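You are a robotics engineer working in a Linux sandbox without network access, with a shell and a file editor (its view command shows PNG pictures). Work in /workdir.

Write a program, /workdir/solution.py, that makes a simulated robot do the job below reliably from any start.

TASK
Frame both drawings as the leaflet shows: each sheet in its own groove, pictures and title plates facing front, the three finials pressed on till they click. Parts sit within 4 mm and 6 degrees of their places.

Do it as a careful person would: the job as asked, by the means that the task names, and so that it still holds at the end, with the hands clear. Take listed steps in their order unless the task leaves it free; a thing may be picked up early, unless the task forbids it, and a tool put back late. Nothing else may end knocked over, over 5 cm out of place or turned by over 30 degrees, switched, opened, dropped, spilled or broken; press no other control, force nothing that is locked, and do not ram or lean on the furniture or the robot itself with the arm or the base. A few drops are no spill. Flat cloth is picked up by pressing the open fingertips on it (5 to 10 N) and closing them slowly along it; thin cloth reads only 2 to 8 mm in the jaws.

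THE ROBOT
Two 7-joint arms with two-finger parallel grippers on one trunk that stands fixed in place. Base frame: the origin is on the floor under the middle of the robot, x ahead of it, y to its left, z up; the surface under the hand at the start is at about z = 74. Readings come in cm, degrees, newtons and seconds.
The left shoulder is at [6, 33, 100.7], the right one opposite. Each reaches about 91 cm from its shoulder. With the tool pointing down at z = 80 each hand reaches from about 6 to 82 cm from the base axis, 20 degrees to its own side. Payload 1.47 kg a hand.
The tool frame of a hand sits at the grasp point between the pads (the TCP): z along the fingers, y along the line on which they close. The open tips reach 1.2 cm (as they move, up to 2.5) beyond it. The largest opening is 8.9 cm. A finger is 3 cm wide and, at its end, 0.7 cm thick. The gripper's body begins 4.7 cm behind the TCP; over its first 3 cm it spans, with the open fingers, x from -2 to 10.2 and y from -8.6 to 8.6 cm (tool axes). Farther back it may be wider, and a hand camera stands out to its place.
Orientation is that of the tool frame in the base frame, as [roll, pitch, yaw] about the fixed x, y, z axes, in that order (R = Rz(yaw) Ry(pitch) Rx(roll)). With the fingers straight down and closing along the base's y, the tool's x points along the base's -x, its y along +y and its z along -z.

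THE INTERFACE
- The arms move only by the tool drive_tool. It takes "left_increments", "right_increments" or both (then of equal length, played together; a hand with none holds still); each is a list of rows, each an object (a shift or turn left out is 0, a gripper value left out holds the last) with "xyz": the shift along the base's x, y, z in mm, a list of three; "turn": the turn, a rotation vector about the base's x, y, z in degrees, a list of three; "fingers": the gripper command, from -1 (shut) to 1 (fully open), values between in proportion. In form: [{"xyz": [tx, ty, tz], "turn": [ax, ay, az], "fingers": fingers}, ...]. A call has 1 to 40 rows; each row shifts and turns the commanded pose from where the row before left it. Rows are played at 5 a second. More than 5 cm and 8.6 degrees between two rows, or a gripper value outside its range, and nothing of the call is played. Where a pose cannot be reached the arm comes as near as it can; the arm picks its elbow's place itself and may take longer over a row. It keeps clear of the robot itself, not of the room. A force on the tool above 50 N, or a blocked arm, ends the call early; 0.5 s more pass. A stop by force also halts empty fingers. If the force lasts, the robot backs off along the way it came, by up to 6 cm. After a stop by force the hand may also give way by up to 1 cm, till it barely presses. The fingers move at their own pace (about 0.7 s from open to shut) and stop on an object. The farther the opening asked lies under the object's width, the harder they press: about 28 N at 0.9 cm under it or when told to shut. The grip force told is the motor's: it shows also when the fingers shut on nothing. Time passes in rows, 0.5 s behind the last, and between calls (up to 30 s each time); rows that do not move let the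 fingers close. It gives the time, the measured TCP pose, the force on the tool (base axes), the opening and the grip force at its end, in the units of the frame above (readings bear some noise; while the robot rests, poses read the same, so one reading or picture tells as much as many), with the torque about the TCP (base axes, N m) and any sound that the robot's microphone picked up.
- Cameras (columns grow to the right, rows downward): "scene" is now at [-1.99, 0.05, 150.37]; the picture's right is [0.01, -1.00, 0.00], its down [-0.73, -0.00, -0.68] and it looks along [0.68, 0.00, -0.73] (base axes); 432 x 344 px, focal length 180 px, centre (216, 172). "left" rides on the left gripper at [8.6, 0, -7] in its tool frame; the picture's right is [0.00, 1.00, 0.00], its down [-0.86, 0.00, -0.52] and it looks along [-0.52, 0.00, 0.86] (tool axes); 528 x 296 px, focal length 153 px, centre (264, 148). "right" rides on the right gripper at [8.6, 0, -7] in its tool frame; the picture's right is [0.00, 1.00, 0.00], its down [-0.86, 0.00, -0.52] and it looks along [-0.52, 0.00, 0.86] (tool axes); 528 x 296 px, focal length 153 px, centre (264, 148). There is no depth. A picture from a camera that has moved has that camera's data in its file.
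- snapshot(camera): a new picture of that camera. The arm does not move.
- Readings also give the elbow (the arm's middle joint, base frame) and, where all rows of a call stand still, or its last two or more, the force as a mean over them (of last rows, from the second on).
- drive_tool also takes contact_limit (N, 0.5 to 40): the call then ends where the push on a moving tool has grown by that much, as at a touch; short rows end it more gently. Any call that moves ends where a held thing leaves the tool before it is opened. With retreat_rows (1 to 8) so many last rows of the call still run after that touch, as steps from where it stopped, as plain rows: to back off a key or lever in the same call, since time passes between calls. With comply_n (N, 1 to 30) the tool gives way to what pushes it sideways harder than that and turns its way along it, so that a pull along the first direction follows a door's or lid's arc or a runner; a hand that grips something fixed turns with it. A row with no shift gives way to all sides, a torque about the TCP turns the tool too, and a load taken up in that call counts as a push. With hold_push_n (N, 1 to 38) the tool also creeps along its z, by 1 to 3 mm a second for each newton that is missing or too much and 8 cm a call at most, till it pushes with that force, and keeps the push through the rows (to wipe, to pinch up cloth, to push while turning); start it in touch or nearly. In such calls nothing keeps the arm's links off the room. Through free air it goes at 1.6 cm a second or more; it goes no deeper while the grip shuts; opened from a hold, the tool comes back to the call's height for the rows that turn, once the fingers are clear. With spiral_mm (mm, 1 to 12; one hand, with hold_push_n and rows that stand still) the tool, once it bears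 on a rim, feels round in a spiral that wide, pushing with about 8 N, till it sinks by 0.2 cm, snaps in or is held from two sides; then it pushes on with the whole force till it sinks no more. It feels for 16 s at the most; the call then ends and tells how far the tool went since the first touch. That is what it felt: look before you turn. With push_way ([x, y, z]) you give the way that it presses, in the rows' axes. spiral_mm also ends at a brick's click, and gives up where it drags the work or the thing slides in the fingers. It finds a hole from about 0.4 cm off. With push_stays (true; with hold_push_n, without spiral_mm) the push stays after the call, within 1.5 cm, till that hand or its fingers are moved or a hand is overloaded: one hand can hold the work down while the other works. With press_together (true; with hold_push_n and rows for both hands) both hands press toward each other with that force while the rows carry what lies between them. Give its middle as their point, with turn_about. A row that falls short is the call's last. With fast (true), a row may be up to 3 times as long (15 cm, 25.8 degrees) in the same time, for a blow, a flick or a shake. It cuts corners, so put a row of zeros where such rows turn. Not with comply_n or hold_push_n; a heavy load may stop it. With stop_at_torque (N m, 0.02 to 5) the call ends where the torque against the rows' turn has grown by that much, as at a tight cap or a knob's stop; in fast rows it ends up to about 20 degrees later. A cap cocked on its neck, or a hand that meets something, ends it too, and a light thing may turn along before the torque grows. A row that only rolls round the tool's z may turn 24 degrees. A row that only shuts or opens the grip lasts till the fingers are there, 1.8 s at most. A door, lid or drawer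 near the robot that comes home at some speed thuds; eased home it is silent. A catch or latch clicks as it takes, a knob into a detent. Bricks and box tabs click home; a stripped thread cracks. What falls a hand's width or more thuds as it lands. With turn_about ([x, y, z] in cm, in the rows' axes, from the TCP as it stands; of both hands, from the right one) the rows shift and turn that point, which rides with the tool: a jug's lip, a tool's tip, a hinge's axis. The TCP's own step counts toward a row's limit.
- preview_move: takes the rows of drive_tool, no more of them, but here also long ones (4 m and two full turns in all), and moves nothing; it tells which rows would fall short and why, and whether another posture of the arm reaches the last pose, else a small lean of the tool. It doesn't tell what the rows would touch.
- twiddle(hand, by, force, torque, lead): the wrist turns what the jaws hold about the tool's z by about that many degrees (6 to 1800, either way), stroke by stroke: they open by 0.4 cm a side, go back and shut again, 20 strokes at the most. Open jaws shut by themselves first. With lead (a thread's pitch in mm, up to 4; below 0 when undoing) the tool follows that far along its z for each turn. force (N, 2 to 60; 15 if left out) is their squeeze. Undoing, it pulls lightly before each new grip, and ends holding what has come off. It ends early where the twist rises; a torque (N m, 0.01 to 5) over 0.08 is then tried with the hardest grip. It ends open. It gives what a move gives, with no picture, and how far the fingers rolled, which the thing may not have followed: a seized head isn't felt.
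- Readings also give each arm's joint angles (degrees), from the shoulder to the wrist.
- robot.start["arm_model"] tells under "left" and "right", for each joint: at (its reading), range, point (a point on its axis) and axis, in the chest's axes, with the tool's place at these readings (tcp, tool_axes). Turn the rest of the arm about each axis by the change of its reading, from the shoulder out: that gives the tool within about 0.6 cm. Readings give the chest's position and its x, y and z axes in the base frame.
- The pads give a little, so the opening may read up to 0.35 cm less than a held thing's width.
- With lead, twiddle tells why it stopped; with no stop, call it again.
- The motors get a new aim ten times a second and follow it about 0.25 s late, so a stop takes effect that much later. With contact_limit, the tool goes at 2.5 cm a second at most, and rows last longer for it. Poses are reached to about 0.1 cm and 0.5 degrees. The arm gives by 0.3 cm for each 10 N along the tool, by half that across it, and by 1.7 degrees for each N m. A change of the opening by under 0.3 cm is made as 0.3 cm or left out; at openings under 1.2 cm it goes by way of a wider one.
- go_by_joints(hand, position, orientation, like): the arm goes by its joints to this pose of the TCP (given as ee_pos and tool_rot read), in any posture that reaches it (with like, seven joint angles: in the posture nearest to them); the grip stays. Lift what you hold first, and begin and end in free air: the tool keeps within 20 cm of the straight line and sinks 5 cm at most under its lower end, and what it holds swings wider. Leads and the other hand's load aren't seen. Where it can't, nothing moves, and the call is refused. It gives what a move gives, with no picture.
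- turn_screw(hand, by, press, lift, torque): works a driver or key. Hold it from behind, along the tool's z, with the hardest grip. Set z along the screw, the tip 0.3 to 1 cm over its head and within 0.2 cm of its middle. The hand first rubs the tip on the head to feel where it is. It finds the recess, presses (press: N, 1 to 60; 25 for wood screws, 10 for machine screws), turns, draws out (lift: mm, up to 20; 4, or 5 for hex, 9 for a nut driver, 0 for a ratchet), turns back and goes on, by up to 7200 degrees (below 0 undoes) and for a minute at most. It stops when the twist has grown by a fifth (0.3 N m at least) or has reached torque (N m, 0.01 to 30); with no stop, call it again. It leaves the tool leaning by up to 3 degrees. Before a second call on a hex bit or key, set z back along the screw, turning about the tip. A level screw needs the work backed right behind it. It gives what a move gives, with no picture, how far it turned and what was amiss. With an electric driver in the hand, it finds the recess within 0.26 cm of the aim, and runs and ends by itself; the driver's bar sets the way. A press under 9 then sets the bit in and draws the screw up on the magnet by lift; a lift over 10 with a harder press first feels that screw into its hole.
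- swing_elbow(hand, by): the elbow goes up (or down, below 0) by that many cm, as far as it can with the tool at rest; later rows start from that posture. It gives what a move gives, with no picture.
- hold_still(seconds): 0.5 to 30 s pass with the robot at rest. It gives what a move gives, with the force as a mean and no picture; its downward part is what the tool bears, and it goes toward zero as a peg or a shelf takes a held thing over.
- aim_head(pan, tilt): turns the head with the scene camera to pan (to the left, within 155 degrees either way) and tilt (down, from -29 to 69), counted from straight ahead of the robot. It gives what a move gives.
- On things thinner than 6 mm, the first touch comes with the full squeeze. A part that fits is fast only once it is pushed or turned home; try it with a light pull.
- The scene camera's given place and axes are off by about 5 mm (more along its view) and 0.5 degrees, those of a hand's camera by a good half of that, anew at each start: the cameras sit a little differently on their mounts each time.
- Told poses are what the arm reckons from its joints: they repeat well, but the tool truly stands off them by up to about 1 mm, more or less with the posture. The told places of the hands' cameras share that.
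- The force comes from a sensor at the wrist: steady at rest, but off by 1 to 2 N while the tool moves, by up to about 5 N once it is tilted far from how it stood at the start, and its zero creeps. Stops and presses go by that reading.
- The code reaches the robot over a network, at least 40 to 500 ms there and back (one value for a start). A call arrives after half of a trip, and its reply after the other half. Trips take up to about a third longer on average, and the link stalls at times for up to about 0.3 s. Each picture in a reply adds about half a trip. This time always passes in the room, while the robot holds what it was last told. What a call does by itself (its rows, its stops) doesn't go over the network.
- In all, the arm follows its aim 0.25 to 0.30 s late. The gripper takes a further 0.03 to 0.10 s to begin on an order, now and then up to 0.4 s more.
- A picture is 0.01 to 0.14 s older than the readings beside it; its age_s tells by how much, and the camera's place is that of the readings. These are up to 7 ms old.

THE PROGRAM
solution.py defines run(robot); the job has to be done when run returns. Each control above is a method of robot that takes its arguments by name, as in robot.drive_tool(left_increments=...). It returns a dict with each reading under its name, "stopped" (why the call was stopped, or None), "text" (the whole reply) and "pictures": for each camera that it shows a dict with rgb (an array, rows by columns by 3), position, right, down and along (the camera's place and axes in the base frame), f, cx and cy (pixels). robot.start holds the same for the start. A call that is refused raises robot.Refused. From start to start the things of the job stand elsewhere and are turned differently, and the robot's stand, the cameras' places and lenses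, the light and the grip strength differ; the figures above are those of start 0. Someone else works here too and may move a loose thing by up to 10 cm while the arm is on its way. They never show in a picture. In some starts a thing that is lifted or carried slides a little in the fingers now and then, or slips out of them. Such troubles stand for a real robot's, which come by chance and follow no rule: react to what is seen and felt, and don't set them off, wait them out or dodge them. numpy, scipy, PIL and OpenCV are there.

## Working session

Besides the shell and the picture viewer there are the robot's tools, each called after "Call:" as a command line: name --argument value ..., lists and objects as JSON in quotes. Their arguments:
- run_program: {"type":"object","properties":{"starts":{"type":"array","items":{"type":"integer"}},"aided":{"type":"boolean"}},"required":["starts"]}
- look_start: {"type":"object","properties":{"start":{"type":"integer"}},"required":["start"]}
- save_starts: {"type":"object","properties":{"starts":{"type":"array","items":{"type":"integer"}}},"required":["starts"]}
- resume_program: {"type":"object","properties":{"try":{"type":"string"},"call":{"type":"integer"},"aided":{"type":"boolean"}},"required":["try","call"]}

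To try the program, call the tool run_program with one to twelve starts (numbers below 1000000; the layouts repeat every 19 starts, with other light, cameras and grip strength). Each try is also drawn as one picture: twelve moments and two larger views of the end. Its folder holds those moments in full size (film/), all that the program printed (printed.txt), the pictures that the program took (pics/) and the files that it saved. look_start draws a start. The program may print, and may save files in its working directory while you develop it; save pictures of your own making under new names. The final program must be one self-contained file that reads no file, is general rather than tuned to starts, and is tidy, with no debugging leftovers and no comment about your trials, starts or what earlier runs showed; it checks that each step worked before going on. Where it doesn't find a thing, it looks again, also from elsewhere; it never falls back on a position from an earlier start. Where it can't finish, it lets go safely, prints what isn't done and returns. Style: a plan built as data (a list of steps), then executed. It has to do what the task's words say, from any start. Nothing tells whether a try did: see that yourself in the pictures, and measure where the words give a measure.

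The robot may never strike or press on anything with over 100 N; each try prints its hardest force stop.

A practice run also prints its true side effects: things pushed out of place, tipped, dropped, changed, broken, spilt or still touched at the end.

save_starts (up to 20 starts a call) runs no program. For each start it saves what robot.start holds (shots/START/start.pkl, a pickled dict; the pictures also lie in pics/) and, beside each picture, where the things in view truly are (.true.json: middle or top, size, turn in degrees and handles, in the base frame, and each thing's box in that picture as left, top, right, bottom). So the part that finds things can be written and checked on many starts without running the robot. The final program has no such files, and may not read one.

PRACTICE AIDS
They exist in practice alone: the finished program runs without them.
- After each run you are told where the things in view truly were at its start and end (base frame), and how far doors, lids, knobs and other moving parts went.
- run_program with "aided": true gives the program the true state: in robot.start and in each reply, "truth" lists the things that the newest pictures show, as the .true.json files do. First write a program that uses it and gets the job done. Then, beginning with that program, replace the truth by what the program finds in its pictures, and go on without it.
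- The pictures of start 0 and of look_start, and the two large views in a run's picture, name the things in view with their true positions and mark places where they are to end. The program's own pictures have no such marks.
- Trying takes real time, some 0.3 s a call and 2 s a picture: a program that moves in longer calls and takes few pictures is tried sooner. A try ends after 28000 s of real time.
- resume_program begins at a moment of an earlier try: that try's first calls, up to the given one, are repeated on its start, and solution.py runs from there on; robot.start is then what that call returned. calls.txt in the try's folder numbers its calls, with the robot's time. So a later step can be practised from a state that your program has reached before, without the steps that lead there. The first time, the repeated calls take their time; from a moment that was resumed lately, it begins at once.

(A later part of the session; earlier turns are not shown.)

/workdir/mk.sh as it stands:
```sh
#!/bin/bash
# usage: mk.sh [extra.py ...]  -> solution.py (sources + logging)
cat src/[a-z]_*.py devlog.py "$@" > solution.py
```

```bash
cd /workdir && cat src/j_plinth.py src/k_fit.py
```

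```text
# ---------------------------------------------------------------------------- sliding things over the table

class Floor:
    """The room that a body has when it is slid about. A state is the place of its middle and how far it has turned."""

    ORIGIN, FINE, CELL = np.array([0.0, -80.0]), 4, np.array([1.5, 1.5, 10.0])

    def __init__(self, body, others, front):
        self.start, self.middle = body.pose, body.middle[:2]
        free = np.zeros((160 * self.FINE, 100 * self.FINE), np.uint8)
        cv2.rectangle(free, self.cells((front, -TABLE_SIDE)).tolist(), self.cells((TABLE_BACK + 1, TABLE_SIDE)).tolist(), 1, -1)
        for shape, at in others:
            cv2.fillConvexPoly(free, cv2.convexHull(self.cells(apply(at, shape.corners)[:, :2])), 0)
        self.map = (cv2.distanceTransform(free, cv2.DIST_L2, 5) - cv2.distanceTransform(1 - free, cv2.DIST_L2, 5)) / self.FINE
        outline = apply(body.pose, body.shape.corners)[:, :2] - self.middle
        outline = outline[ConvexHull(outline).vertices] @ (1, 1j)
        self.outline = np.concatenate([np.linspace(a, b, 1 + int(abs(b - a) / 1.5)) for a, b in zip(outline, np.roll(outline, 1))])
        self.units = np.array([1, 1, np.radians(body.shape.radius / 2)])

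    def cells(self, points):
        return np.round((points - self.ORIGIN) * self.FINE).astype(np.int32).clip(0, (100 * self.FINE - 1, 160 * self.FINE - 1))

    def room(self, states):
        points = (states[..., :2] @ (1, 1j))[..., None] + np.exp(1j * np.radians(states[..., 2:])) * self.outline
        cells = self.cells(np.stack([points.real, points.imag], axis=-1))
        return self.map[cells[..., 1], cells[..., 0]].min(axis=-1)

    def pose(self, state):
        return shift(*state[:2]) @ spin(Z, state[2]) @ shift(*-self.middle) @ self.start

    def state(self, at):
        change = at @ inverse(self.start)
        return np.r_[apply(change, np.r_[self.middle, 0])[:2], bearing(change[:3, 0])]

    def courses(self, goals):
        """For each state that can be reached, cheapest first: its cost and the poses on the way to it."""
        home = np.r_[self.middle, 0]
        low = np.r_[((15, -TABLE_SIDE) - self.middle) // self.CELL[:2], -27].astype(int)
        steps = np.moveaxis(np.indices((48, int(2 * TABLE_SIDE / self.CELL[1]) + 2, 55)), 0, -1)
        states = home + (steps + low) * self.CELL
        rooms = np.array([self.room(layer) for layer in states])
        least = min(self.room(home) - 0.5, 0.3)
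        tolls = np.where(rooms > least, 1 + 3 * (2 - rooms).clip(0) ** 2, np.inf).ravel()
        nodes = np.arange(rooms.size).reshape(rooms.shape)
        pairs = [(np.delete(nodes, -1, axis).ravel(), np.delete(nodes, 0, axis).ravel()) for axis in range(3)]
        costs = np.concatenate([(tolls[a] + tolls[b]) / 2 * size for (a, b), size in zip(pairs, self.CELL * self.units)])
        graph = sparse.csr_matrix((costs, np.concatenate(pairs, axis=1)), shape=(rooms.size,) * 2)
        totals, before = dijkstra(graph, directed=False, indices=nodes[tuple(-low)], return_predecessors=True)
        goals = [goal + (0, 0, whole) for goal in goals for whole in (-360, 0, 360) if abs(goal[2] + whole) < 270]
        ends = [nodes[tuple((np.round((goal - home) / self.CELL).astype(int) - low).clip(0, np.array(nodes.shape) - 1))] for goal in goals]
        for node, goal in sorted(zip(ends, goals), key=lambda pair: totals[pair[0]]):
            if np.isfinite(totals[node]):
                chain = [node]
                while before[chain[-1]] >= 0:
                    chain.append(before[chain[-1]])
                yield totals[node], self.straightened(np.vstack([states.reshape(-1, 3)[chain[::-1]], goal]))

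    def straightened(self, states):
        rooms, first, poses = self.room(states), 0, [self.start]
        while first < len(states) - 1:
            for last in range(len(states) - 1, first, -1):
                line = np.linspace(states[first], states[last], 2 + int(np.linalg.norm((states[last] - states[first]) * self.units)))
                if self.room(line).mean() > min(rooms[first:last + 1].mean(), 2.0) - 0.3 and (
                        self.room(line).min() > min(rooms[first:last + 1].min(), 1.5) - 0.2):
                    break
            poses += map(self.pose, line[1:])
            first = last
        return poses


def best_shove(shop, body, course, holds):
    """The hand, hold and tool poses by which a body is slid the farthest along a course in comfort."""
    best = (np.inf, None)
    marks = sorted({*range(0, len(course), 3), len(course) - 1})
    for hand, hold in itertools.product(shop.hands.values(), holds):
        obstacles, tools = shop.obstacles(hand, body), [at @ hold.tool for at in course]
        fingers, cost = gripper(hold.opening), hold.cost + 0.01 * np.dot(apart(tools[0], hand.park), (10, 1))
        if cost > best[0] or min(obstacles.gap(fingers, moved(tools[0], z * Z)) for z in (0.5, 3, 6)) < 0.4:
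            continue
        for joints in postures(hand, tools[0], obstacles):
            worst = strain(joints)
            for mark in marks[1:]:
                joints = hand.chain.follow([tools[mark]], joints)
                if joints is None or obstacles.gap(fingers, moved(tools[mark], 0.5 * Z)) < 0.4 or cost + worst > best[0]:
                    break
                worst = max(worst, strain(joints))
                total = cost + worst + (10 + 40 * (1 - mark / marks[-1]) if mark < marks[-1] else 0)
                best = min(best, (total, (hand, hold, course[:mark + 1])), key=lambda pair: pair[0])
    if best[1] is None:
        raise Trouble(f"there is no way to slide the {body.name}")
    return best[1]


def socket_holds():
    """Ways to pinch the plinth between its front and a socket, with the corner of one fingertip in the socket."""
    result = []
    for socket, tilt, side in itertools.product((0, -1, 1), (30, -30), (1, -1)):
        way = apply(spin(Y, tilt), -Z)
        corner = (socket * POST_PITCH - 0.32 * np.sign(way[0]), -2.08, -0.42)
        tool = frame(corner, way, side * X)
        result.append(Hold(tool @ shift(1.5 * np.sign(tool[2, 0]), 0, -tip_reach(6.2)), 5.05, 6.2, 8 * abs(socket) + 2 * (tool[2, 0] < 0)))
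    return result


def shove_plinth(shop, hand, hold, course):
    plinth = shop.plinth
    travel(shop, hand, above(shop, hand, course[0] @ hold.tool, hold.opening), hold.opening, [at @ hold.tool for at in course[::4]])
    anchor(shop, plinth, shop.look(hand.side), apply(course[0] @ hold.tool, 2 * Z))
    error = inverse(course[0]) @ levelled(plinth.pose, PLINTH_TOP)
    tools = [at @ blend(error, SAME, min(i / 6, 1)) @ hold.tool for i, at in enumerate(course)]
    hand.move(moved(tools[0], 1.0 * Z))
    hand.move(tools[0], pace=0.25, contact_limit=3)
    gripped = hand.pose[2, 3] < tools[0][2, 3] + 0.2
    if gripped:
        hand.fingers(0)
        gripped = abs(hand.opening - hold.width) < 0.4
        if gripped:
            with contextlib.suppress(Slipped):
                hand.move(*tools[1:], pace=0.4, contact_limit=25)
            plinth.put(levelled(hand.pose @ inverse(hold.tool), PLINTH_TOP))
        hand.fingers(hold.opening)
    hand.nudge(7 * Z, rest=1)
    if not gripped:
        raise Trouble("the plinth could not be gripped")
    anchor(shop, plinth, shop.look(hand.side), plinth.middle)


def bring_plinth(shop):
    """Slides the plinth to where both hands work well, with its front to the robot."""
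    x, y, _ = np.array([body.middle for body in shop.racks.values()]).T
    place = shift(np.clip(x.min() - 10, 48, 54), y.mean(), PLINTH_TOP) @ spin(Z, -90)
    for _ in range(8):
        shop.plinth.put(levelled(shop.plinth.pose, PLINTH_TOP))
        way, turn = apart(shop.plinth.pose, place)
        if way < 3.5 and turn < 8 and abs(shop.plinth.pose[1, 3] - place[1, 3]) < 1.5:
            return
        floor = Floor(shop.plinth, shop.things(shop.plinth), TABLE_FRONT)
        _, course = next(floor.courses([floor.state(moved(place, x * X)) for x in (0, -1.5, -3)]), (None, None))
        if course is None:
            raise Trouble("the plinth is hemmed in")
        shove_plinth(shop, *best_shove(shop, shop.plinth, course, socket_holds()))
    raise Trouble("the plinth does not come to its place")


# ---------------------------------------------------------------------------- taking and fitting parts

AWKWARD = 60


def seat_of(shop, part):
    return shop.plinth.pose @ part.seat


def whereabouts(shop, part):
    """The places where a lost part may be, likeliest first, each with what carries it there. Looks about as needed."""
    spot, rack, seat = part.last_seen[:3, 3], shop.racks[part.side], seat_of(shop, part)
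    hand = shop.hands_for(spot)[0]
    park(shop, hand)
    views = [shop.look("scene")] + overview(shop, hand, spot)
    seen = hunt(shop, part, views, spot, 26)
    if seen.merit > 0.55:
        yield seen.pose, None
    for carrier, at in ((rack, rack.pose @ part.home), (shop.plinth, seat)):
        near = np.linalg.norm(at[:2, 3] - spot[:2]) < (12 if carrier is rack else 1.5)
        if near and len(part.shunned) < 2 and seen.merit < 0.75 and presence(shop, part, views[1:], at) > 0.5:
            yield at, carrier
    if 0.4 < seen.merit <= 0.55:
        yield seen.pose, None
    for hand in shop.hands_for(spot):
        views += [view for x in (45, 68) for view in overview(shop, hand, (x, 28 * hand.sign), (0, 90))]
        seen = hunt(shop, part, views)
        if seen.merit > 0.4:
            yield seen.pose, None


def locate(shop, part):
    """Makes sure of where a part is before it is reached for."""
    if part.known and (part.carrier is not None or inspect(shop, part)):
        return
    if part.known:
        part.lose()
    for at, carrier in whereabouts(shop, part):
        part.put(at if carrier else right_way_round(shop, part, [], at, part.last_seen), carrier)
        if carrier or inspect(shop, part):
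            return
        part.place = None
    raise Trouble(f"the {part.name} is not to be found")


def seat_stance(shop, hand, part):
    return Stance(shop, hand, part, seat_of(shop, part), 0.6 * part.kind.inside)


def best_carry(shop, part):
    """The best way to the seat: with the hand on the part's side, or with the other one where that is awkward."""
    best = None
    for extra, hand in zip((0, 12), shop.hands_for(part.middle)):
        limit = np.inf if best is None else best.cost - extra
        if limit > 18:
            carry = plan_carry(Stance(shop, hand, part, part.pose), seat_stance(shop, hand, part), limit)
            best = best if carry is None else carry._replace(cost=carry.cost + extra)
    return best


def free_place(shop, part, hand, turn):
    """A pose in which a part, turned so, rests on the table near a hand and clear of all else; or None."""
    others, at = Obstacles(shop.things(part)), turn @ pose(-part.shape.middle)
    at = moved(at, (TABLE - underside(part.shape, at)) * Z)
    spots = [moved(at, (x, y * hand.sign, 0)) for x, y in ((38, 32), (36, 42), (36, 24), (46, 46), (32, 14))]
    return next((spot for spot in spots if others.gap(part.shape, spot) > 3.5), None)


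def levelled_off(at):
    """The turn of a pose, with whichever of its axes is most nearly upright set quite upright."""
    axis = at[:3, np.abs(at[2, :3]).argmax()]
    return pose(axes=Rotation.align_vectors([Z], [axis * np.sign(axis[2])])[0].as_matrix() @ at[:3, :3])


def stopover(shop, part, limit):
    """A carry to a place on the table from which the part goes to its seat at less than this cost in all; or None."""
    hand, best = shop.hands_for(part.middle)[0], None
    start, seat = Stance(shop, hand, part, part.pose), seat_stance(shop, hand, part)
    for turn in part.kind.stops:
        place = free_place(shop, part, hand, turn)
        second = place is not None and plan_carry(Stance(shop, hand, part, place), seat, min(limit, AWKWARD))
        first = second and plan_carry(start, Stance(shop, hand, part, place, 0.2), limit - second.cost)
        if first:
            best, limit = first._replace(stop=place), first.cost + second.cost - 8
    return best


def choose_carry(shop, part):
    """The way to the seat or, where that is awkward, to a place where the part lies better; or None."""
    carry = best_carry(shop, part)
    if carry is None or carry.cost > AWKWARD:
        carry = stopover(shop, part, np.inf if carry is None else carry.cost) or carry
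    return carry


def confirm(shop, part, view):
    """Corrects a part's place by a view from just above it. Raises if it is no longer there."""
    if part.carrier is not None:
        anchor(shop, part.carrier, view, part.middle)
        there = presence(shop, part, [view], part.pose) > 0.3
    else:
        fit = fit_edges([(part.shape, SAME)], part.pose, [0.12, 0.12, 0.05, 0.3, 0.3, 1.0], [view], shop.things(part), pose(part.middle))
        there = Evidence([view], part.shape.colours[0], shop.things(part)).overlap(Placed(part.shape, fit.pose)) * fit.share > 0.15
        part.put(fit.pose)
    if not there:
        part.lose()
        raise Trouble(f"the {part.name} is not where it was")


def take(shop, part, carry):
    """Grips a part and lifts it out."""
    hand, hold = carry.hand, carry.hold
    grip = inverse(part.pose) @ carry.take
    part.shunned.append((hand, carry.take))
    travel(shop, hand, above(shop, hand, carry.take, hold.opening), hold.opening, [at_height(carry.leave, carry.take[2, 3] + 10)])
    confirm(shop, part, shop.look(hand.side))
    goal = part.pose @ grip
    hand.move(*map(hand.chain.within_reach, stations(hand.aim, at_height(goal, hand.aim[2, 3] - 1.2), pace=1.0)), rest=1)
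    descent = [*map(hand.chain.within_reach, stations(hand.aim, goal, pace=0.5)[:-1]), goal]
    hand.move(*map(hand.corrected, descent), contact_limit=5)
    if hand.pose[2, 3] < goal[2, 3] + 0.35:
        missed = untwist(inverse(hand.pose) @ goal) * (1, 0, 1, 0, 1, 0)
        hand.fingers(0)
        if abs(hand.opening - hold.width) < min(0.4, 0.6 * hold.width):
            doubt = (0.07, part.kind.wobble) if part.carrier is not None else (0.12, max(part.kind.wobble, 1.0))
            part.take_up(carry, twist(missed) @ inverse(grip), doubt)
            hand.nudge(2.0 * Z, pace=0.7)
            return
        hand.fingers(hold.opening)
    hand.move(above(shop, hand, goal, hold.opening))
    part.lose()
    raise Trouble(f"the {part.name} could not be gripped")


def check_grip(hand, part):
    if hand.opening < 0.12:
        raise Slipped(f"the {hand.side} hand lost the {part.name}")


def measure(shop, hand, part):
    """Looks at the frame and at how the part sits in the fingers."""
    check_grip(hand, part)
    mouth = apply(seat_of(shop, part), (part.kind.mouth + part.shape.low[2]) * Z)
    views = [shop.look(hand.side)]
    anchor(shop, shop.plinth, views[0], mouth)
    if part.shape.radius > 8 and part.kind is not TOP_RAIL:
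        scene = shop.look("scene")
        fit = refit(shop, shop.plinth, [scene], shop.plinth.pose, [0.15, 0.15, 0.15, 0.02, 0.02, 0.02], pose(mouth))
        if fit.share > 0.5:
            scene.camera.offset = inverse(scene.told) @ shop.plinth.pose @ inverse(fit.pose) @ scene.pose
            views.append(scene)
    others, pieces = shop.things(part), [(part.shape, SAME)]
    spread = [part.doubt[0], 0.02, 0.15, 0.1, part.doubt[1], 0.15]
    fits = [(fit_edges(pieces, moved(hand.pose @ part.gripped, -slide * Z), spread, views, others, hand.pose), slide)
            for slide in np.arange(0, 3, 0.4)]
    wariness = fits[0][0].length * 0.035
    fit, _ = max(fits, key=lambda pair: pair[0].support - 0.35 * pair[0].length - wariness * (pair[1] + 1.5 * (pair[1] > 0)))
    if fit.share > 0.3:
        part.put(fit.pose, hand)


def aim_over_seat(shop, hand, part, height, offset=(0, 0)):
    """The pose to tell the hand so that its part stands this high over the seat."""
    seat = seat_of(shop, part)
    target = min((seat @ turn for turn in part.kind.alike), key=lambda at: apart(at, part.pose)[1])
    return hand.corrected(moved(target, seat[:3, :3] @ (*offset, height)) @ inverse(part.place))


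def height_over_seat(shop, part):
    return (inverse(seat_of(shop, part)) @ part.pose)[2, 3]


def lowest_height(shop, hand, part):
    """How near to its seat the part can be brought before the fingers meet something."""
    obstacles = shop.obstacles(hand, part)
    return next((z for z in np.arange(-0.8, part.kind.mouth, 0.1)
                 if obstacles.gap(gripper(round(hand.opening, 1)), aim_over_seat(shop, hand, part, z)) > 0.1), part.kind.mouth)


def insert(shop, hand, part):
    """Brings the held part over its seat and lowers it in; where it meets a rim, tries beside that spot."""
    kind, carry = part.kind, part.carry
    leave = min(seat_stance(shop, hand, part).tools(carry.hold), key=lambda tool: apart(tool, carry.leave)[1], default=carry.leave)
    hover = moved(leave, (kind.mouth + SLIDE + 1.0) * Z)
    if kind is TOP_RAIL:
        hover = moved(hover, -4.5 * shop.plinth.pose[:3, 1])
    travel(shop, hand, above(shop, hand, moved(hover, -3 * Z), carry.hold.opening))
    measure(shop, hand, part)
    if kind is TOP_RAIL:
        hand.move(aim_over_seat(shop, hand, part, height_over_seat(shop, part)))
    hand.move(aim_over_seat(shop, hand, part, kind.mouth + 1.0), pace=1.0, contact_limit=5)
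    for count in range(24):
        if count % 6 == 0:
            hand.move(rest=1)
            measure(shop, hand, part)
        offset = 0.6 * np.sqrt(count) * heading(137.5 * count)[:2] * kind.play
        floor = lowest_height(shop, hand, part)
        hand.move(aim_over_seat(shop, hand, part, kind.mouth + 0.35, offset), pace=1.0, rest=1)
        first = max(floor, kind.mouth - 1.2)
        met = hand.move(aim_over_seat(shop, hand, part, first, offset), pace=0.2, contact_limit=3.5)
        if not met and first > floor:
            hand.nudge((floor - first) * Z, pace=0.5 if first - floor > 2 else 0.2, contact_limit=6)
        check_grip(hand, part)
        if height_over_seat(shop, part) < kind.inside:
            return
        hand.nudge((kind.mouth + 0.5 - height_over_seat(shop, part)) * Z, pace=1.0)
    raise Trouble(f"the {part.name} does not go in")


def let_go(shop, hand, opening):
    hand.fingers(opening)
    hand.nudge(1.5 * Z, pace=0.7)
    hand.move(above(shop, hand, hand.aim, opening), rest=1)


def set_down(shop, hand, part, place):
    """Lowers the held part onto the table."""
    goal, opening = place @ inverse(part.place), part.carry.hold.opening
    travel(shop, hand, above(shop, hand, moved(goal, 1.5 * Z), opening))
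    hand.move(hand.corrected(moved(goal, -0.5 * Z)), pace=0.25, contact_limit=3)
    check_grip(hand, part)
    part.put(place)
    let_go(shop, hand, opening)


def check_seated(shop, hand, part):
    view = shop.look(hand.side)
    anchor(shop, shop.plinth, view, part.middle)
    if presence(shop, part, [view], part.pose) < 0.3:
        part.lose()
        raise Trouble(f"the {part.name} is not in its place")


def deliver(shop, hand, part):
    """Takes the held part to its seat, or to the place where it is to be taken anew."""
    if part.carry.stop is not None:
        set_down(shop, hand, part, part.carry.stop)
    else:
        insert(shop, hand, part)
        part.place, part.carrier = part.seat, shop.plinth
        let_go(shop, hand, part.carry.hold.opening)
        check_seated(shop, hand, part)


def fit_part(shop, name):
    """Takes a part from where it is and puts it into its seat."""
    part = shop.parts[name]
    for _ in range(7):
        if not part.held:
            locate(shop, part)
            if part.carrier is shop.plinth:
                return
            carry = choose_carry(shop, part)
            if carry is not None:
                take(shop, part, carry)
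            elif part.kind.holds is SHEET_HOLDS and part.carrier is None:
                recover_sheet(shop, part)
            else:
                raise Blocked(f"the {name} cannot be taken as it lies")
        if part.held:
            deliver(shop, part.carrier, part)
    if part.carrier is not shop.plinth:
        raise Trouble(f"the {name} does not come to lie well")


def press_finial(shop, name):
    """Presses a finial down with the shut fingertips till it clicks."""
    fit_part(shop, name)
    part = shop.parts[name]
    top = apply(part.pose, FINIAL.high[2] * Z)
    hand = shop.hands_for(top + 3 * SIGNS[part.side] * Y)[0]
    touch = pointing_down(top + tip_reach(0) * Z, bearing(top - hand.chain.points[0]))
    travel(shop, hand, above(shop, hand, touch, 3.0), 3.0)
    check_seated(shop, hand, part)
    touch = pose(apply(part.pose, FINIAL.high[2] * Z) + tip_reach(0) * Z, touch[:3, :3])
    hand.move(moved(touch, 1.2 * Z), opening=0.0, rest=3)
    free = hand.force
    shop.link.heard("snap")
    hand.move(moved(touch, -0.6 * Z), pace=0.2, contact_limit=3)
    start, clicked = hand.pose, False
    for _ in range(16):
        clicked, push = shop.link.heard("snap"), (hand.force - free)[2]
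        if clicked or push > 46.5 or hand.pose[2, 3] < touch[2, 3] - 1.5:
            break
        drift = (start[:3, 3] - hand.pose[:3, 3]) * (1, 1, 0)
        hand.nudge(drift - np.clip((48 - push) * 0.04, 0.1, 0.4) * Z, pace=0.12, rest=1)
    hand.move(moved(start, 0.5 * Z), pace=0.7)
    hand.move(above(shop, hand, start, 0.0))
    if not clicked:
        raise Trouble(f"the {name} did not click")
```

```bash
cd /workdir && cat src/l_sheets.py src/z_plan.py devlog.py
```

```text
# ---------------------------------------------------------------------------- picking up a sheet that has fallen

FINGERTIP, FINGER_GIVE, BITE, RAISED, STAND_OFF = 0.7, 0.35, 1.5, 62.0, 2.5

# path: tool poses from free air to the grip
Lift = namedtuple("Lift", "path opening hold pried")


class Edge:
    """The top edge of a lying sheet. It is raised about the hinge: a frame on the lower face at the
    sheet's foot, with z toward the top and y out of the upper face."""

    def __init__(self, at, aside, camera):
        self.at, self.camera = at, camera
        self.hinge = at @ (SAME if at[2, 1] > 0 else HALF_TURN) @ shift(aside, -SHEET_THICKNESS / 2)
        self.slope = np.degrees(np.arctan2(self.hinge[2, 2], self.hinge[2, 1]))

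    def tool(self, slope, pitch, depth, gap, opening, above=0.0):
        """The tool at a pitch, with the edge at a slope, `depth` inside the fingertips and `gap` over the lower pad."""
        corner = self.hinge @ spin(X, self.slope - slope) @ shift(0, above, SHEET_HEIGHT)
        return corner @ spin(X, slope - pitch) @ spin(Y, 180) @ shift(0, opening / 2 - gap, depth - tip_reach(opening)) @ self.camera

    def ending(self, path, slope, opening, pried=False):
        grip = self.tool(slope, slope, BITE, (opening - SHEET_THICKNESS) / 2, opening)
        raised = self.hinge @ spin(X, self.slope - slope) @ inverse(self.hinge) @ self.at
        return Lift(path + [grip], opening, Hold(inverse(raised) @ grip, SHEET_THICKNESS, 2.2, 0), pried)

    def scoop(self, pitch, depth, opening=3.0):
        """With one finger under an edge that is off the ground, and up with it."""
        hook = [self.tool(self.slope, pitch, inside, 0.25, opening) for inside in (depth - 3.5, depth)]
        arc = [self.tool(*angles, depth, 0.0, opening) for angles in np.linspace((self.slope + 3, pitch), (RAISED - 6, RAISED), 9)]
        return self.ending(hook + arc, RAISED, opening)

    def pry(self, away, opening=4.0):
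        """A flat sheet is pushed against a rack and up with the back of one finger, and sinks onto the other."""
        def pushing(slope, depth=0.0, beyond=0.0):
            pitch = np.interp(slope, (10, 80), (90, 55))
            return self.tool(slope, pitch, depth, opening + FINGERTIP + beyond, opening, SHEET_THICKNESS / 2)

        path = [pushing(0, depth, away + 1.5) for depth in (-2.5, 0)] + [pushing(slope) for slope in np.linspace(0, 80, 33)]
        return self.ending(path + [moved(path[-1], 0.6 * Z)], RAISED + 8, opening, True)


def rack_sides(shop):
    """The poses of a sheet that lies on the table with its foot against the middle of a side of a rack."""
    return [levelled(rack.pose, TABLE + SHEET_THICKNESS / 2) @ spin(Z, 90 * quarter) @ frame(rack.shape.high[quarter % 2] * X, X, Y)
            for rack in shop.racks.values() for quarter in range(4)]


def facing_like(at, other):
    return at if at[2, 1] * other[2, 1] > 0 else at @ HALF_TURN


def lies_flat(part, at):
    return apply(at, part.shape.corners)[:, 2].max() < TABLE + 0.9


def lifts(shop, part, lying):
    """The ways to raise a sheet that lies at a pose, each with what speaks against it."""
    for at, camera in itertools.product(ways_up(part, lying), (SAME, HALF_TURN)):
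        if lies_flat(part, at):
            for side in rack_sides(shop):
                along, _, away = apply(inverse(side) @ at, SHEET_HEIGHT * Z) - SHEET_HEIGHT * Z
                if abs(along) < 9.5 and -0.5 < away < 2 * STAND_OFF and at[:3, 2] @ side[:3, 2] > 0.98:
                    yield 0, Edge(facing_like(side @ shift(along), at), 0, camera).pry(away)
        elif at[2, 2] > -0.05 and abs(at[2, 0]) < 0.2:
            for aside, pitch, depth in itertools.product(both_ways(0, 2.5), (55, 45, 35), (1.2, 0.8)):
                yield 3 * abs(aside) + 0.2 * (55 - pitch) + 15 * (1.2 - depth), Edge(at, aside, camera).scoop(pitch, depth)


def effort_along(hand, lift, obstacles):
    """What speaks against the path of a lift; infinite where the gripper has no room or the arm fails."""
    marks = lift.path[:2] + lift.path[2:-1:len(lift.path) // 8] + lift.path[-1:]
    gaps = []
    for tool in marks + [moved(marks[0], z * Z) for z in RISES[1:]]:
        gaps.append(obstacles.gap(gripper(lift.opening), tool))
        if gaps[-1] < 0.1 or lean(tool) > MOST_LEAN:
            return np.inf
    ends = [(joints, hand.chain.follow(marks, joints)) for joints in postures(hand, marks[0], obstacles)]
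    return min((max(strain(first), strain(last)) for first, last in ends if last is not None), default=np.inf) + 3 / np.mean(gaps)


def best_lift(shop, part, lying):
    """The cost, the hand's carry and the lift by which a sheet that lies at a pose best gets to its seat."""
    best = (np.inf, None, None)
    for hand in shop.hands.values():
        seat = seat_stance(shop, hand, part)
        for cost, lift in sorted(lifts(shop, part, lying), key=lambda pair: pair[0]):
            if cost < best[0]:
                cost += seat.failures(lift.path[-1]) + effort_along(hand, lift, seat.obstacles)
            if cost < best[0] and cost + seat.grasp(lift.hold).cost < best[0]:
                grasp = seat.grasp(lift.hold)
                best = (cost + grasp.cost, Carry(cost, hand, lift.hold, lift.path[-1], grasp.tool), lift)
    return best


def raise_sheet(shop, part, carry, lift):
    """Raises the top edge of a lying sheet and grips it."""
    hand, path = carry.hand, lift.path
    part.shunned.append((hand, path[-1]))
    travel(shop, hand, above(shop, hand, moved(path[0], -3 * Z), lift.opening), lift.opening, path[1::8] + path[-1:])
    hand.move(path[0], rest=1)
    if lift.pried:
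        hand.move(hand.corrected(moved(path[1], -0.6 * Z)), pace=0.2, contact_limit=1.5)
        error = between(path[1], hand.pose)[0] * Z + FINGER_GIVE * unit(between(path[1], path[2])[0])
        path = [moved(tool, error) for tool in path]
    told = [*map(hand.corrected, path)]
    blocked = hand.move(*told[1:3], pace=0.4, contact_limit=8) or hand.move(*told[3:-1], pace=1.0, rest=3, contact_limit=12)
    if not blocked:
        hand.move(told[-1], pace=0.8, contact_limit=6)
        hand.fingers(0)
        if abs(hand.opening - SHEET_THICKNESS) < 0.18:
            part.take_up(carry, inverse(carry.hold.tool), (0.3, 2.5))
            part.gripped = shift(z=-0.4) @ part.place
            hand.nudge(2.0 * Z, pace=0.7)
            return
    hand.move(above(shop, hand, hand.aim, lift.opening), opening=lift.opening, pace=0.7)
    raise Trouble(f"the {part.name} could not be raised")


def course_to_rack(shop, part, floor):
    """The way over the table to where a flat sheet is best pried up."""
    goals = [floor.state(facing_like(side @ shift(along, 0, STAND_OFF), at) @ inverse(at) @ part.pose)
             for side in rack_sides(shop) for along in both_ways(0, 4, 7) for at in ways_up(part, part.pose)]
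    best = (np.inf, None)
    for cost, course in floor.courses([goal for goal in goals if floor.room(goal) > 1.0]):
        if 0.3 * cost > best[0]:
            break
        best = min(best, (0.3 * cost + best_lift(shop, part, course[-1])[0], course), key=lambda pair: pair[0])
    return best[1]


def course_off(shop, part, floor):
    """The straight way on which a sheet comes clear of what it rests on."""
    others, best = Obstacles(shop.things(part)), (-np.inf, None)
    least = min(others.gap(part.shape, part.pose), 0) - 0.2
    for way in map(heading, range(0, 360, 15)):
        course = [moved(part.pose, step * way) for step in range(25)]
        course = list(itertools.takewhile(lambda at: others.gap(part.shape, at) > least, course))
        for steps in range(4, len(course)):
            merit = min(floor.room(floor.state(course[steps])), 3.0) - 0.1 * steps
            best = max(best, (merit, course[:steps + 1]), key=lambda pair: pair[0])
    return best[1]


def pressing_holds(part, way):
    """Ways to press the corners of the open fingertips on one end of a sheet; the low or the rear end is best."""
    result = []
    for end, camera in itertools.product((-1, 1), (SAME, HALF_TURN)):
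        out = end * (SHEET_HEIGHT / 2 - 0.5) * part.pose[:3, 2]
        tool = pointing_down(part.middle + out + SHEET_THICKNESS / 2 * Z, bearing(out), 8) @ shift(1.5, 0, -tip_reach(FULL_OPENING))
        result.append(Hold(inverse(part.pose) @ tool @ camera, FULL_OPENING, FULL_OPENING, 40 + 6 * out[2] + 0.3 * out @ way))
    return result


def drag(shop, part):
    """Slides a sheet under the fingertips: off what it rests on, or else to a rack."""
    floor = Floor(part, shop.things(part) + shop.cloth, TABLE_FRONT + 1)
    course = (course_to_rack if lies_flat(part, part.pose) else course_off)(shop, part, floor)
    if course is None:
        raise Blocked(f"the {part.name} cannot be moved as it lies")
    hand, hold, course = best_shove(shop, part, course, pressing_holds(part, unit(between(course[0], course[-1])[0])))
    tools = [at @ hold.tool for at in course]
    travel(shop, hand, above(shop, hand, tools[0], FULL_OPENING), FULL_OPENING, tools[::4])
    hand.move(hand.corrected(moved(tools[0], -1.0 * Z)), pace=0.3, contact_limit=1.5)
    with contextlib.suppress(Slipped):
        hand.move(*[at_height(tool, hand.aim[2, 3]) for tool in tools[:1] * 3 + tools], pace=0.8, hold_push_n=5, push_way=[0, 0, -1])
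        hand.aim = hand.pose
        hand.nudge(1.5 * Z)
    part.put(course[-1])
    hand.move(above(shop, hand, hand.aim, FULL_OPENING))


def recover_sheet(shop, part):
    """Raises a lying sheet, or slides it to where that can be done."""
    cost, carry, lift = best_lift(shop, part, part.pose)
    if cost < AWKWARD:
        raise_sheet(shop, part, carry, lift)
    else:
        drag(shop, part)


# ---------------------------------------------------------------------------- the plan

Step = namedtuple("Step", "stage words action arguments")
TRIES, ROUNDS = 4, 3


def clear_hands(shop):
    for hand in shop.hands.values():
        park(shop, hand)


def make_plan():
    """The steps in the leaflet's order. Those of one stage may be done in any order."""
    def stage(kind, places, action=fit_part):
        return [Step(kind, f"fit the {place} {kind}", action, (f"{place} {kind}",)) for place in places]

    return [Step("survey", "find the kit", survey, ()),
            Step("plinth", "set the plinth ready", bring_plinth, ()),
            *stage("post", ("left", "right", "middle")),
            *stage("backing", SIGNS),
            *stage("drawing", SIGNS),
            *stage("mount", SIGNS),
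            *stage("pane", SIGNS),
            *stage("rail", ("top",)),
            *stage("finial", ("right", "left", "middle"), press_finial),
            *stage("title plate", SIGNS),
            Step("end", "take the hands clear", clear_hands, ())]


def regain(shop):
    """After trouble: takes the hands out of the way and looks for what has been moved."""
    for hand in shop.hands.values():
        hand.aim = hand.pose
        for part in shop.carried_by(hand):
            if hand.opening < 0.12:
                part.lose()
    clear_hands(shop)
    find_stands(shop)


def empty_hands(shop):
    """Puts down what a hand still holds and takes the hands clear."""
    with contextlib.suppress(Trouble):
        for part in [part for part in shop.parts.values() if part.held]:
            place = free_place(shop, part, part.carrier, levelled_off(part.pose))
            if place is not None:
                set_down(shop, part.carrier, part, place)
        clear_hands(shop)


def attempt(shop, step):
    """Does one step, trying again after trouble; tells whether it is done."""
    for _ in range(TRIES):
        try:
            step.action(shop, *step.arguments)
            return True
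        except Trouble as trouble:
            print(f"{step.words}: {trouble}")
            if isinstance(trouble, Blocked):
                break
        with contextlib.suppress(Trouble):
            regain(shop)
    empty_hands(shop)
    return False


def run(robot):
    shop, waiting = Shop(robot), make_plan()
    while waiting:
        stage = [step for step in waiting if step.stage == waiting[0].stage]
        for step in stage * ROUNDS:
            if step in waiting and attempt(shop, step):
                waiting.remove(step)
        if any(step in waiting for step in stage):
            print("Not done: " + "; ".join(step.words for step in waiting))
            return
    print("The frame is built.")


# ---- dev logging
import pickle as _pk, time as _tm, traceback as _tb
np.set_printoptions(precision=2,suppress=True,linewidth=200)
_LOG=open('log.txt','w'); _N=[0,0]; _S=[None]
def _log(*a): print(*a,file=_LOG,flush=True)
def _state(shop):
    def car(b): return None if b.carrier is None else getattr(b.carrier,'name',None) or b.carrier.side
    return {'bodies':{b.name:(b.place,car(b),getattr(b,'last_seen',None),getattr(b,'gripped',None),getattr(b,'doubt',None)) for b in [shop.plinth,*shop.racks.values(),*shop.parts.values()]},
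            'pics':{n:p.picture for n,p in shop.parts.items()},'cloth':[t.pose for t in shop.cloth],'cams':{n:(c.offset,c.white) for n,c in shop.cameras.items()},'aims':{n:h.aim for n,h in shop.hands.items()}}
_call=Link.call
def _c(self,name,**k):
    _N[1]+=1; o=_call(self,name,**k); sd=k.get('hand') or ('left' if 'left_increments' in k else 'right'); rows=k.get(sd+'_increments',[])
    _log(f"   c{_N[1]} t{o['t']:.1f} {name[:5]} {sd[0]} n{len(rows)}",o[sd+'_ee_pos'],'F',o[sd+'_contact_force'],'op',o[sd+'_opening'],(o['stopped'] or '')[:45],o.get('heard') or '')
    return o
Link.call=_c
def _look(self,name):
    _S[0]=self; got={}
    rb=self.link.robot
    class P:
        def snapshot(_,camera): got['o']=rb.snapshot(camera=camera); return got['o']
    self.link.robot=P()
    try: v=_look0(self,name)
    finally: self.link.robot=rb
    _N[0]+=1; _N[1]+=1; v.n=_N[0]; v.truth=got['o'].get('truth'); _T[0]=v.truth
    _pk.dump({'pic':got['o']['pictures'][name],'cam':name,'last':{k:x for k,x in self.link.last.items() if k not in('pictures','arm_model')},'truth':v.truth,'state':_state(self)},open(f'v{_N[0]:03d}.pkl','wb'))
    _log(f'   c{_N[1]} view {_N[0]} {name}'); return v
_look0=Shop.look; Shop.look=_look; _T=[None]
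def _err(b):
    if not _T[0] or not b.known: return ''
    key={'drawing':'study','pane':'pane','plate':'plate','plinth':'plinth'}.get(getattr(getattr(b,'kind',None),'name','plinth'),getattr(getattr(b,'kind',None),'name',''))
    m=b.middle if b.shape is not PLINTH else apply(b.pose,-1.2*Z); c=[t for t in _T[0] if key in t['name']]
    if not c: return ''
    t=min(c,key=lambda t:np.linalg.norm(m-t['centre'])); return f"err {m-t['centre']} yaw {wrap(bearing(b.pose[:3,0])-t['yaw']):.1f} tilt {t['tilt']}"
def _wrap(name,fmt):
    f=globals()[name]
    def g(*a,**k):
        t0=_tm.process_time(); pre=fmt(a,None,True) if fmt.__code__.co_argcount==3 else None
        try: r=f(*a,**k)
        except Trouble as e: _log(f' !{name}: {e}'); raise
        _log(f' {name}',fmt(a,r,pre) if fmt.__code__.co_argcount==3 else fmt(a,r),f'[{_tm.process_time()-t0:.1f}s]'); return r
    globals()[name]=g
_wrap('anchor',lambda a,r:f'{a[1].name} share {r.share:.2f} len {r.length:.0f} at {a[1].pose[:3,3]} {bearing(a[1].pose[:3,0]):.1f} '+(_err(a[1]) if a[1].shape is PLINTH else ''))
_wrap('presence',lambda a,r:f'{a[1].name} {r:.2f}')
_wrap('hunt',lambda a,r:f'{a[1].name} {r.merit:.2f} {apply(r.pose,a[1].shape.middle)} up {r.pose[2,:3]}')
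_wrap('best_way_round',lambda a,r:f'{a[1].name} {r.merit:.2f} {apply(r.pose,a[1].shape.middle)} up {r.pose[2,:3]}')
_wrap('stripes',lambda a,r:f'{r}')
_wrap('inspect',lambda a,r:f'{a[1].name} {r} '+_err(a[1]))
_wrap('find_stand',lambda a,r:f'{a[1].name} {r} '+(f'{a[1].pose[:3,3]} {bearing(a[1].pose[:3,0]):.1f}' if r else ''))
_wrap('learn_mount',lambda a,r:f'{untwist(a[1][0].camera.offset)}')
_wrap('best_shove',lambda a,r:f'{r[0].side} cost {r[1].cost} n {len(r[2])}/{len(a[2])} to {r[2][-1][:3,3]} {bearing(r[2][-1][:3,0]):.0f}')
_wrap('choose_carry',lambda a,r:r is not None and f'{r.hand.side} cost {r.cost:.1f} hold {r.hold.cost} w {r.hold.width} cam {bearing(r.take[:3,0]):.0f} lean {lean(r.take):.0f} -> {bearing(r.leave[:3,0]):.0f} {lean(r.leave):.0f} {r.stop is not None}')
_wrap('best_lift',lambda a,r:f'{apply(a[2],a[1].shape.middle)} {r[0]:.1f} '+(f'{r[1].hand.side} pry {r[2].pried} lean {lean(r[2].path[1]):.0f}' if r[1] else ''))
_wrap('resemblance',lambda a,r:f'{r:.2f}')
_wrap('drag',lambda a,r:f'{a[1].middle} {bearing(a[1].pose[:3,2]):.0f}')
_wrap('measure',lambda a,r,pre:a[2].place.copy() if pre is True else f'{a[2].name} moved in tool {untwist(a[2].place@inverse(pre))} over seat {untwist(inverse(seat_of(a[0],a[2]))@a[2].pose)[:5]} '+_err(a[2]))
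_attempt=attempt
def attempt(shop,step):
    _S[0]=shop
    if _FROM:
        if step.words!=_FROM[0]: return True
        st=_pk.loads(_FROM.pop()); _FROM.clear()
        B={b.name:b for b in [shop.plinth,*shop.racks.values(),*shop.parts.values()]}; B.update(shop.hands); B['rail']=B['top rail']
        for n,(pl,car,ls,gr,*db) in st['bodies'].items(): B[n].place,B[n].carrier,B[n].last_seen,B[n].gripped,B[n].doubt=pl,B.get(car),ls,gr,(db or [None])[0]
        for n,(o,w) in st['cams'].items(): shop.cameras[n].offset,shop.cameras[n].white=o,w
        for n,p in st.get('pics',{}).items(): B[n].picture=p
        shop.cloth=[Placed(TUFT,p) for p in st.get('cloth',[])]
        for n,a in st['aims'].items(): shop.hands[n].aim=a
    _log('STEP',step.words,f'c{_N[1]}'); _pk.dump(_state(shop),open(f'state_c{_N[1]}.pkl','wb'))
    ok=_attempt(shop,step); _log('DONE' if ok else 'FAILED',step.words)
    return ok or (_SKIP and 'post' not in step.words and 'kit' not in step.words and 'plinth' not in step.words)
_FROM=[]; _SKIP=False
_regain=regain
def regain(shop):
    _log(' REGAIN'); _regain(shop)
_wrap('insert',lambda a,r:f'{a[2].name} height {height_over_seat(a[0],a[2]):.2f}')
_run=run
def run(robot):
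    _pk.dump({k:v for k,v in robot.start.items() if k!='pictures'},open('start.pkl','wb'))
    try: _run(robot)
    except SystemExit: pass
    except Exception: print(_tb.format_exc()[-900:]); _log(_tb.format_exc())
    print('calls',_N[1],'views',_N[0],'cpu',round(_tm.process_time()))
```

```bash
cd /workdir && ./mk.sh && ./py -c "import ast;ast.parse(open('solution.py').read())" && cat sumlog.py res.py tmp/hook.py tmp/dropx.py && nproc
```

```text
import sys,re,glob
for d in sorted(glob.glob(f'/workdir/runs/{sys.argv[1]}*')):
    L=open(d+'/log.txt').read(); o=[]
    for blk in L.split('STEP ')[1:]:
        name=blk.split('\n')[0]; name=re.sub(r' c\d+$','',name).replace('fit the ','').replace('left ','l').replace('right ','r').replace('middle ','m').replace('press the ','P').replace(' home','').replace('title ','')
        n=len(re.findall(r'^   c',blk,re.M)); pk=len(re.findall('stopped in row \d+ \(\w+ hand\): the force',blk))
        sl=[float(x) for x in re.findall(r'measure .*? moved in tool \[\s*\S+\s+\S+\s+(\S+)',blk)]
        o.append(f"{name[:6]}:{n}"+(f'/p{pk}' if pk else '')+(f'/s{max(sl):.1f}' if sl and max(sl)>0.3 else '')+('/DROP' if 'held thing' in blk else '')+('/R' if 'REGAIN' in blk else '')+('/FAIL' if 'FAILED' in blk else ''))
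    print(d.split('/')[-1],' '.join(o))
# usage: res.py RUN "step words" -> writes tmp/extra.py, prints the call number
import sys,glob,re,pickle
d=glob.glob(f'/workdir/runs/{sys.argv[1]}')[0]
m=list(re.finditer(r'STEP ('+sys.argv[2]+r'[^\n]*) c(\d+)',open(d+'/log.txt').read()))[int((sys.argv[3:] or [-1])[0])]
open('/workdir/tmp/extra.py','w').write(f'_FROM[:]=[{m[1]!r},{open(f"{d}/state_c{m[2]}.pkl","rb").read()!r}]; _N[1]={m[2]}\n')
print(d.split('/')[-1],m[1],'call',m[2])
def _tr(shop,key='backing'):
    v=shop.look('scene'); t=[t for t in v.truth if key in t['name']][0]; _log('TRUTH',t['centre'],t['yaw'],t['tilt'],t['foot_top_z']); return np.array(t['centre']),t['yaw']
def _mark(shop,words): _pk.dump(_state(shop),open(f'state_c{_N[1]}.pkl','wb')); _log('STEP',words,f'c{_N[1]}')
def _once(shop,name):
    try: _exp(shop,name)
    except Trouble as e: _log('TROUBLE',e)
    raise SystemExit
_mp=make_plan; _W=_FROM[0]
def make_plan(): return [s._replace(action=_once) if s.words==_W else s for s in _mp()]
import random as _r
_FP=fit_part; _PF=press_finial
def _release(shop,hand,goal,rng):
    path=best_route(shop,hand,goal) 
    if path is None: return False
    path=stations(hand.aim,*path); k=rng.randrange(1,len(path)+1); P=[hand.aim]+path[:k+1]
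    rows=[{"xyz":(10*w).tolist(),"turn":t.tolist()} for w,t in map(between,P,P[1:])]; rows[k-1]['fingers']=min(1,2*(hand.opening+1.2)/8.9-1)
    shop.link.call('drive_tool',**{hand.side+'_increments':rows}); hand.aim=P[-1]; hand.fingers(0)
    _log('RELEASED',k,len(path)); return True
def _dropper(shop,name):
    part=shop.parts[name]; seed=str(round(shop.racks['left'].pose[0,3],2))
    r=_r.Random(part.kind.name+seed); side=r.choice(['left','right']); go=r.random()<0.75
    if 'post' in name or not go or (part.side!=side and 'rail' not in name) or 'middle' in name or (part.kind.name in('rail','finial') and r.random()<0.5): return _FP(shop,name)
    locate(shop,part); take(shop,part,choose_carry(shop,part)); hand=part.carrier
    hover=moved(part.carry.leave,(part.kind.mouth+SLIDE+1.0)*Z)
    _release(shop,hand,above(shop,hand,moved(hover,-3*Z),2.2),r)
    part.lose(); park(shop,hand); spot=part.last_seen[:3,3]; hand=shop.hands_for(spot)[0]
    views=[shop.look('scene')]+overview(shop,hand,spot,(0,45,90,-45))
    key={'drawing':'study'}.get(part.kind.name,part.kind.name); c=[t for t in views[-2].truth if key in t['name']] if views else []
    _log('DROP',name,'from',spot,'views',[v.n for v in views],[(t['centre'],t['yaw'],t['tilt']) for t in c]); park(shop,hand)
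_mp=make_plan
def make_plan(): return [s._replace(action=_dropper) if s.action in (_FP,_PF) else s for s in _mp()]
TRIES=2; ROUNDS=1; _SKIP=True
2
```

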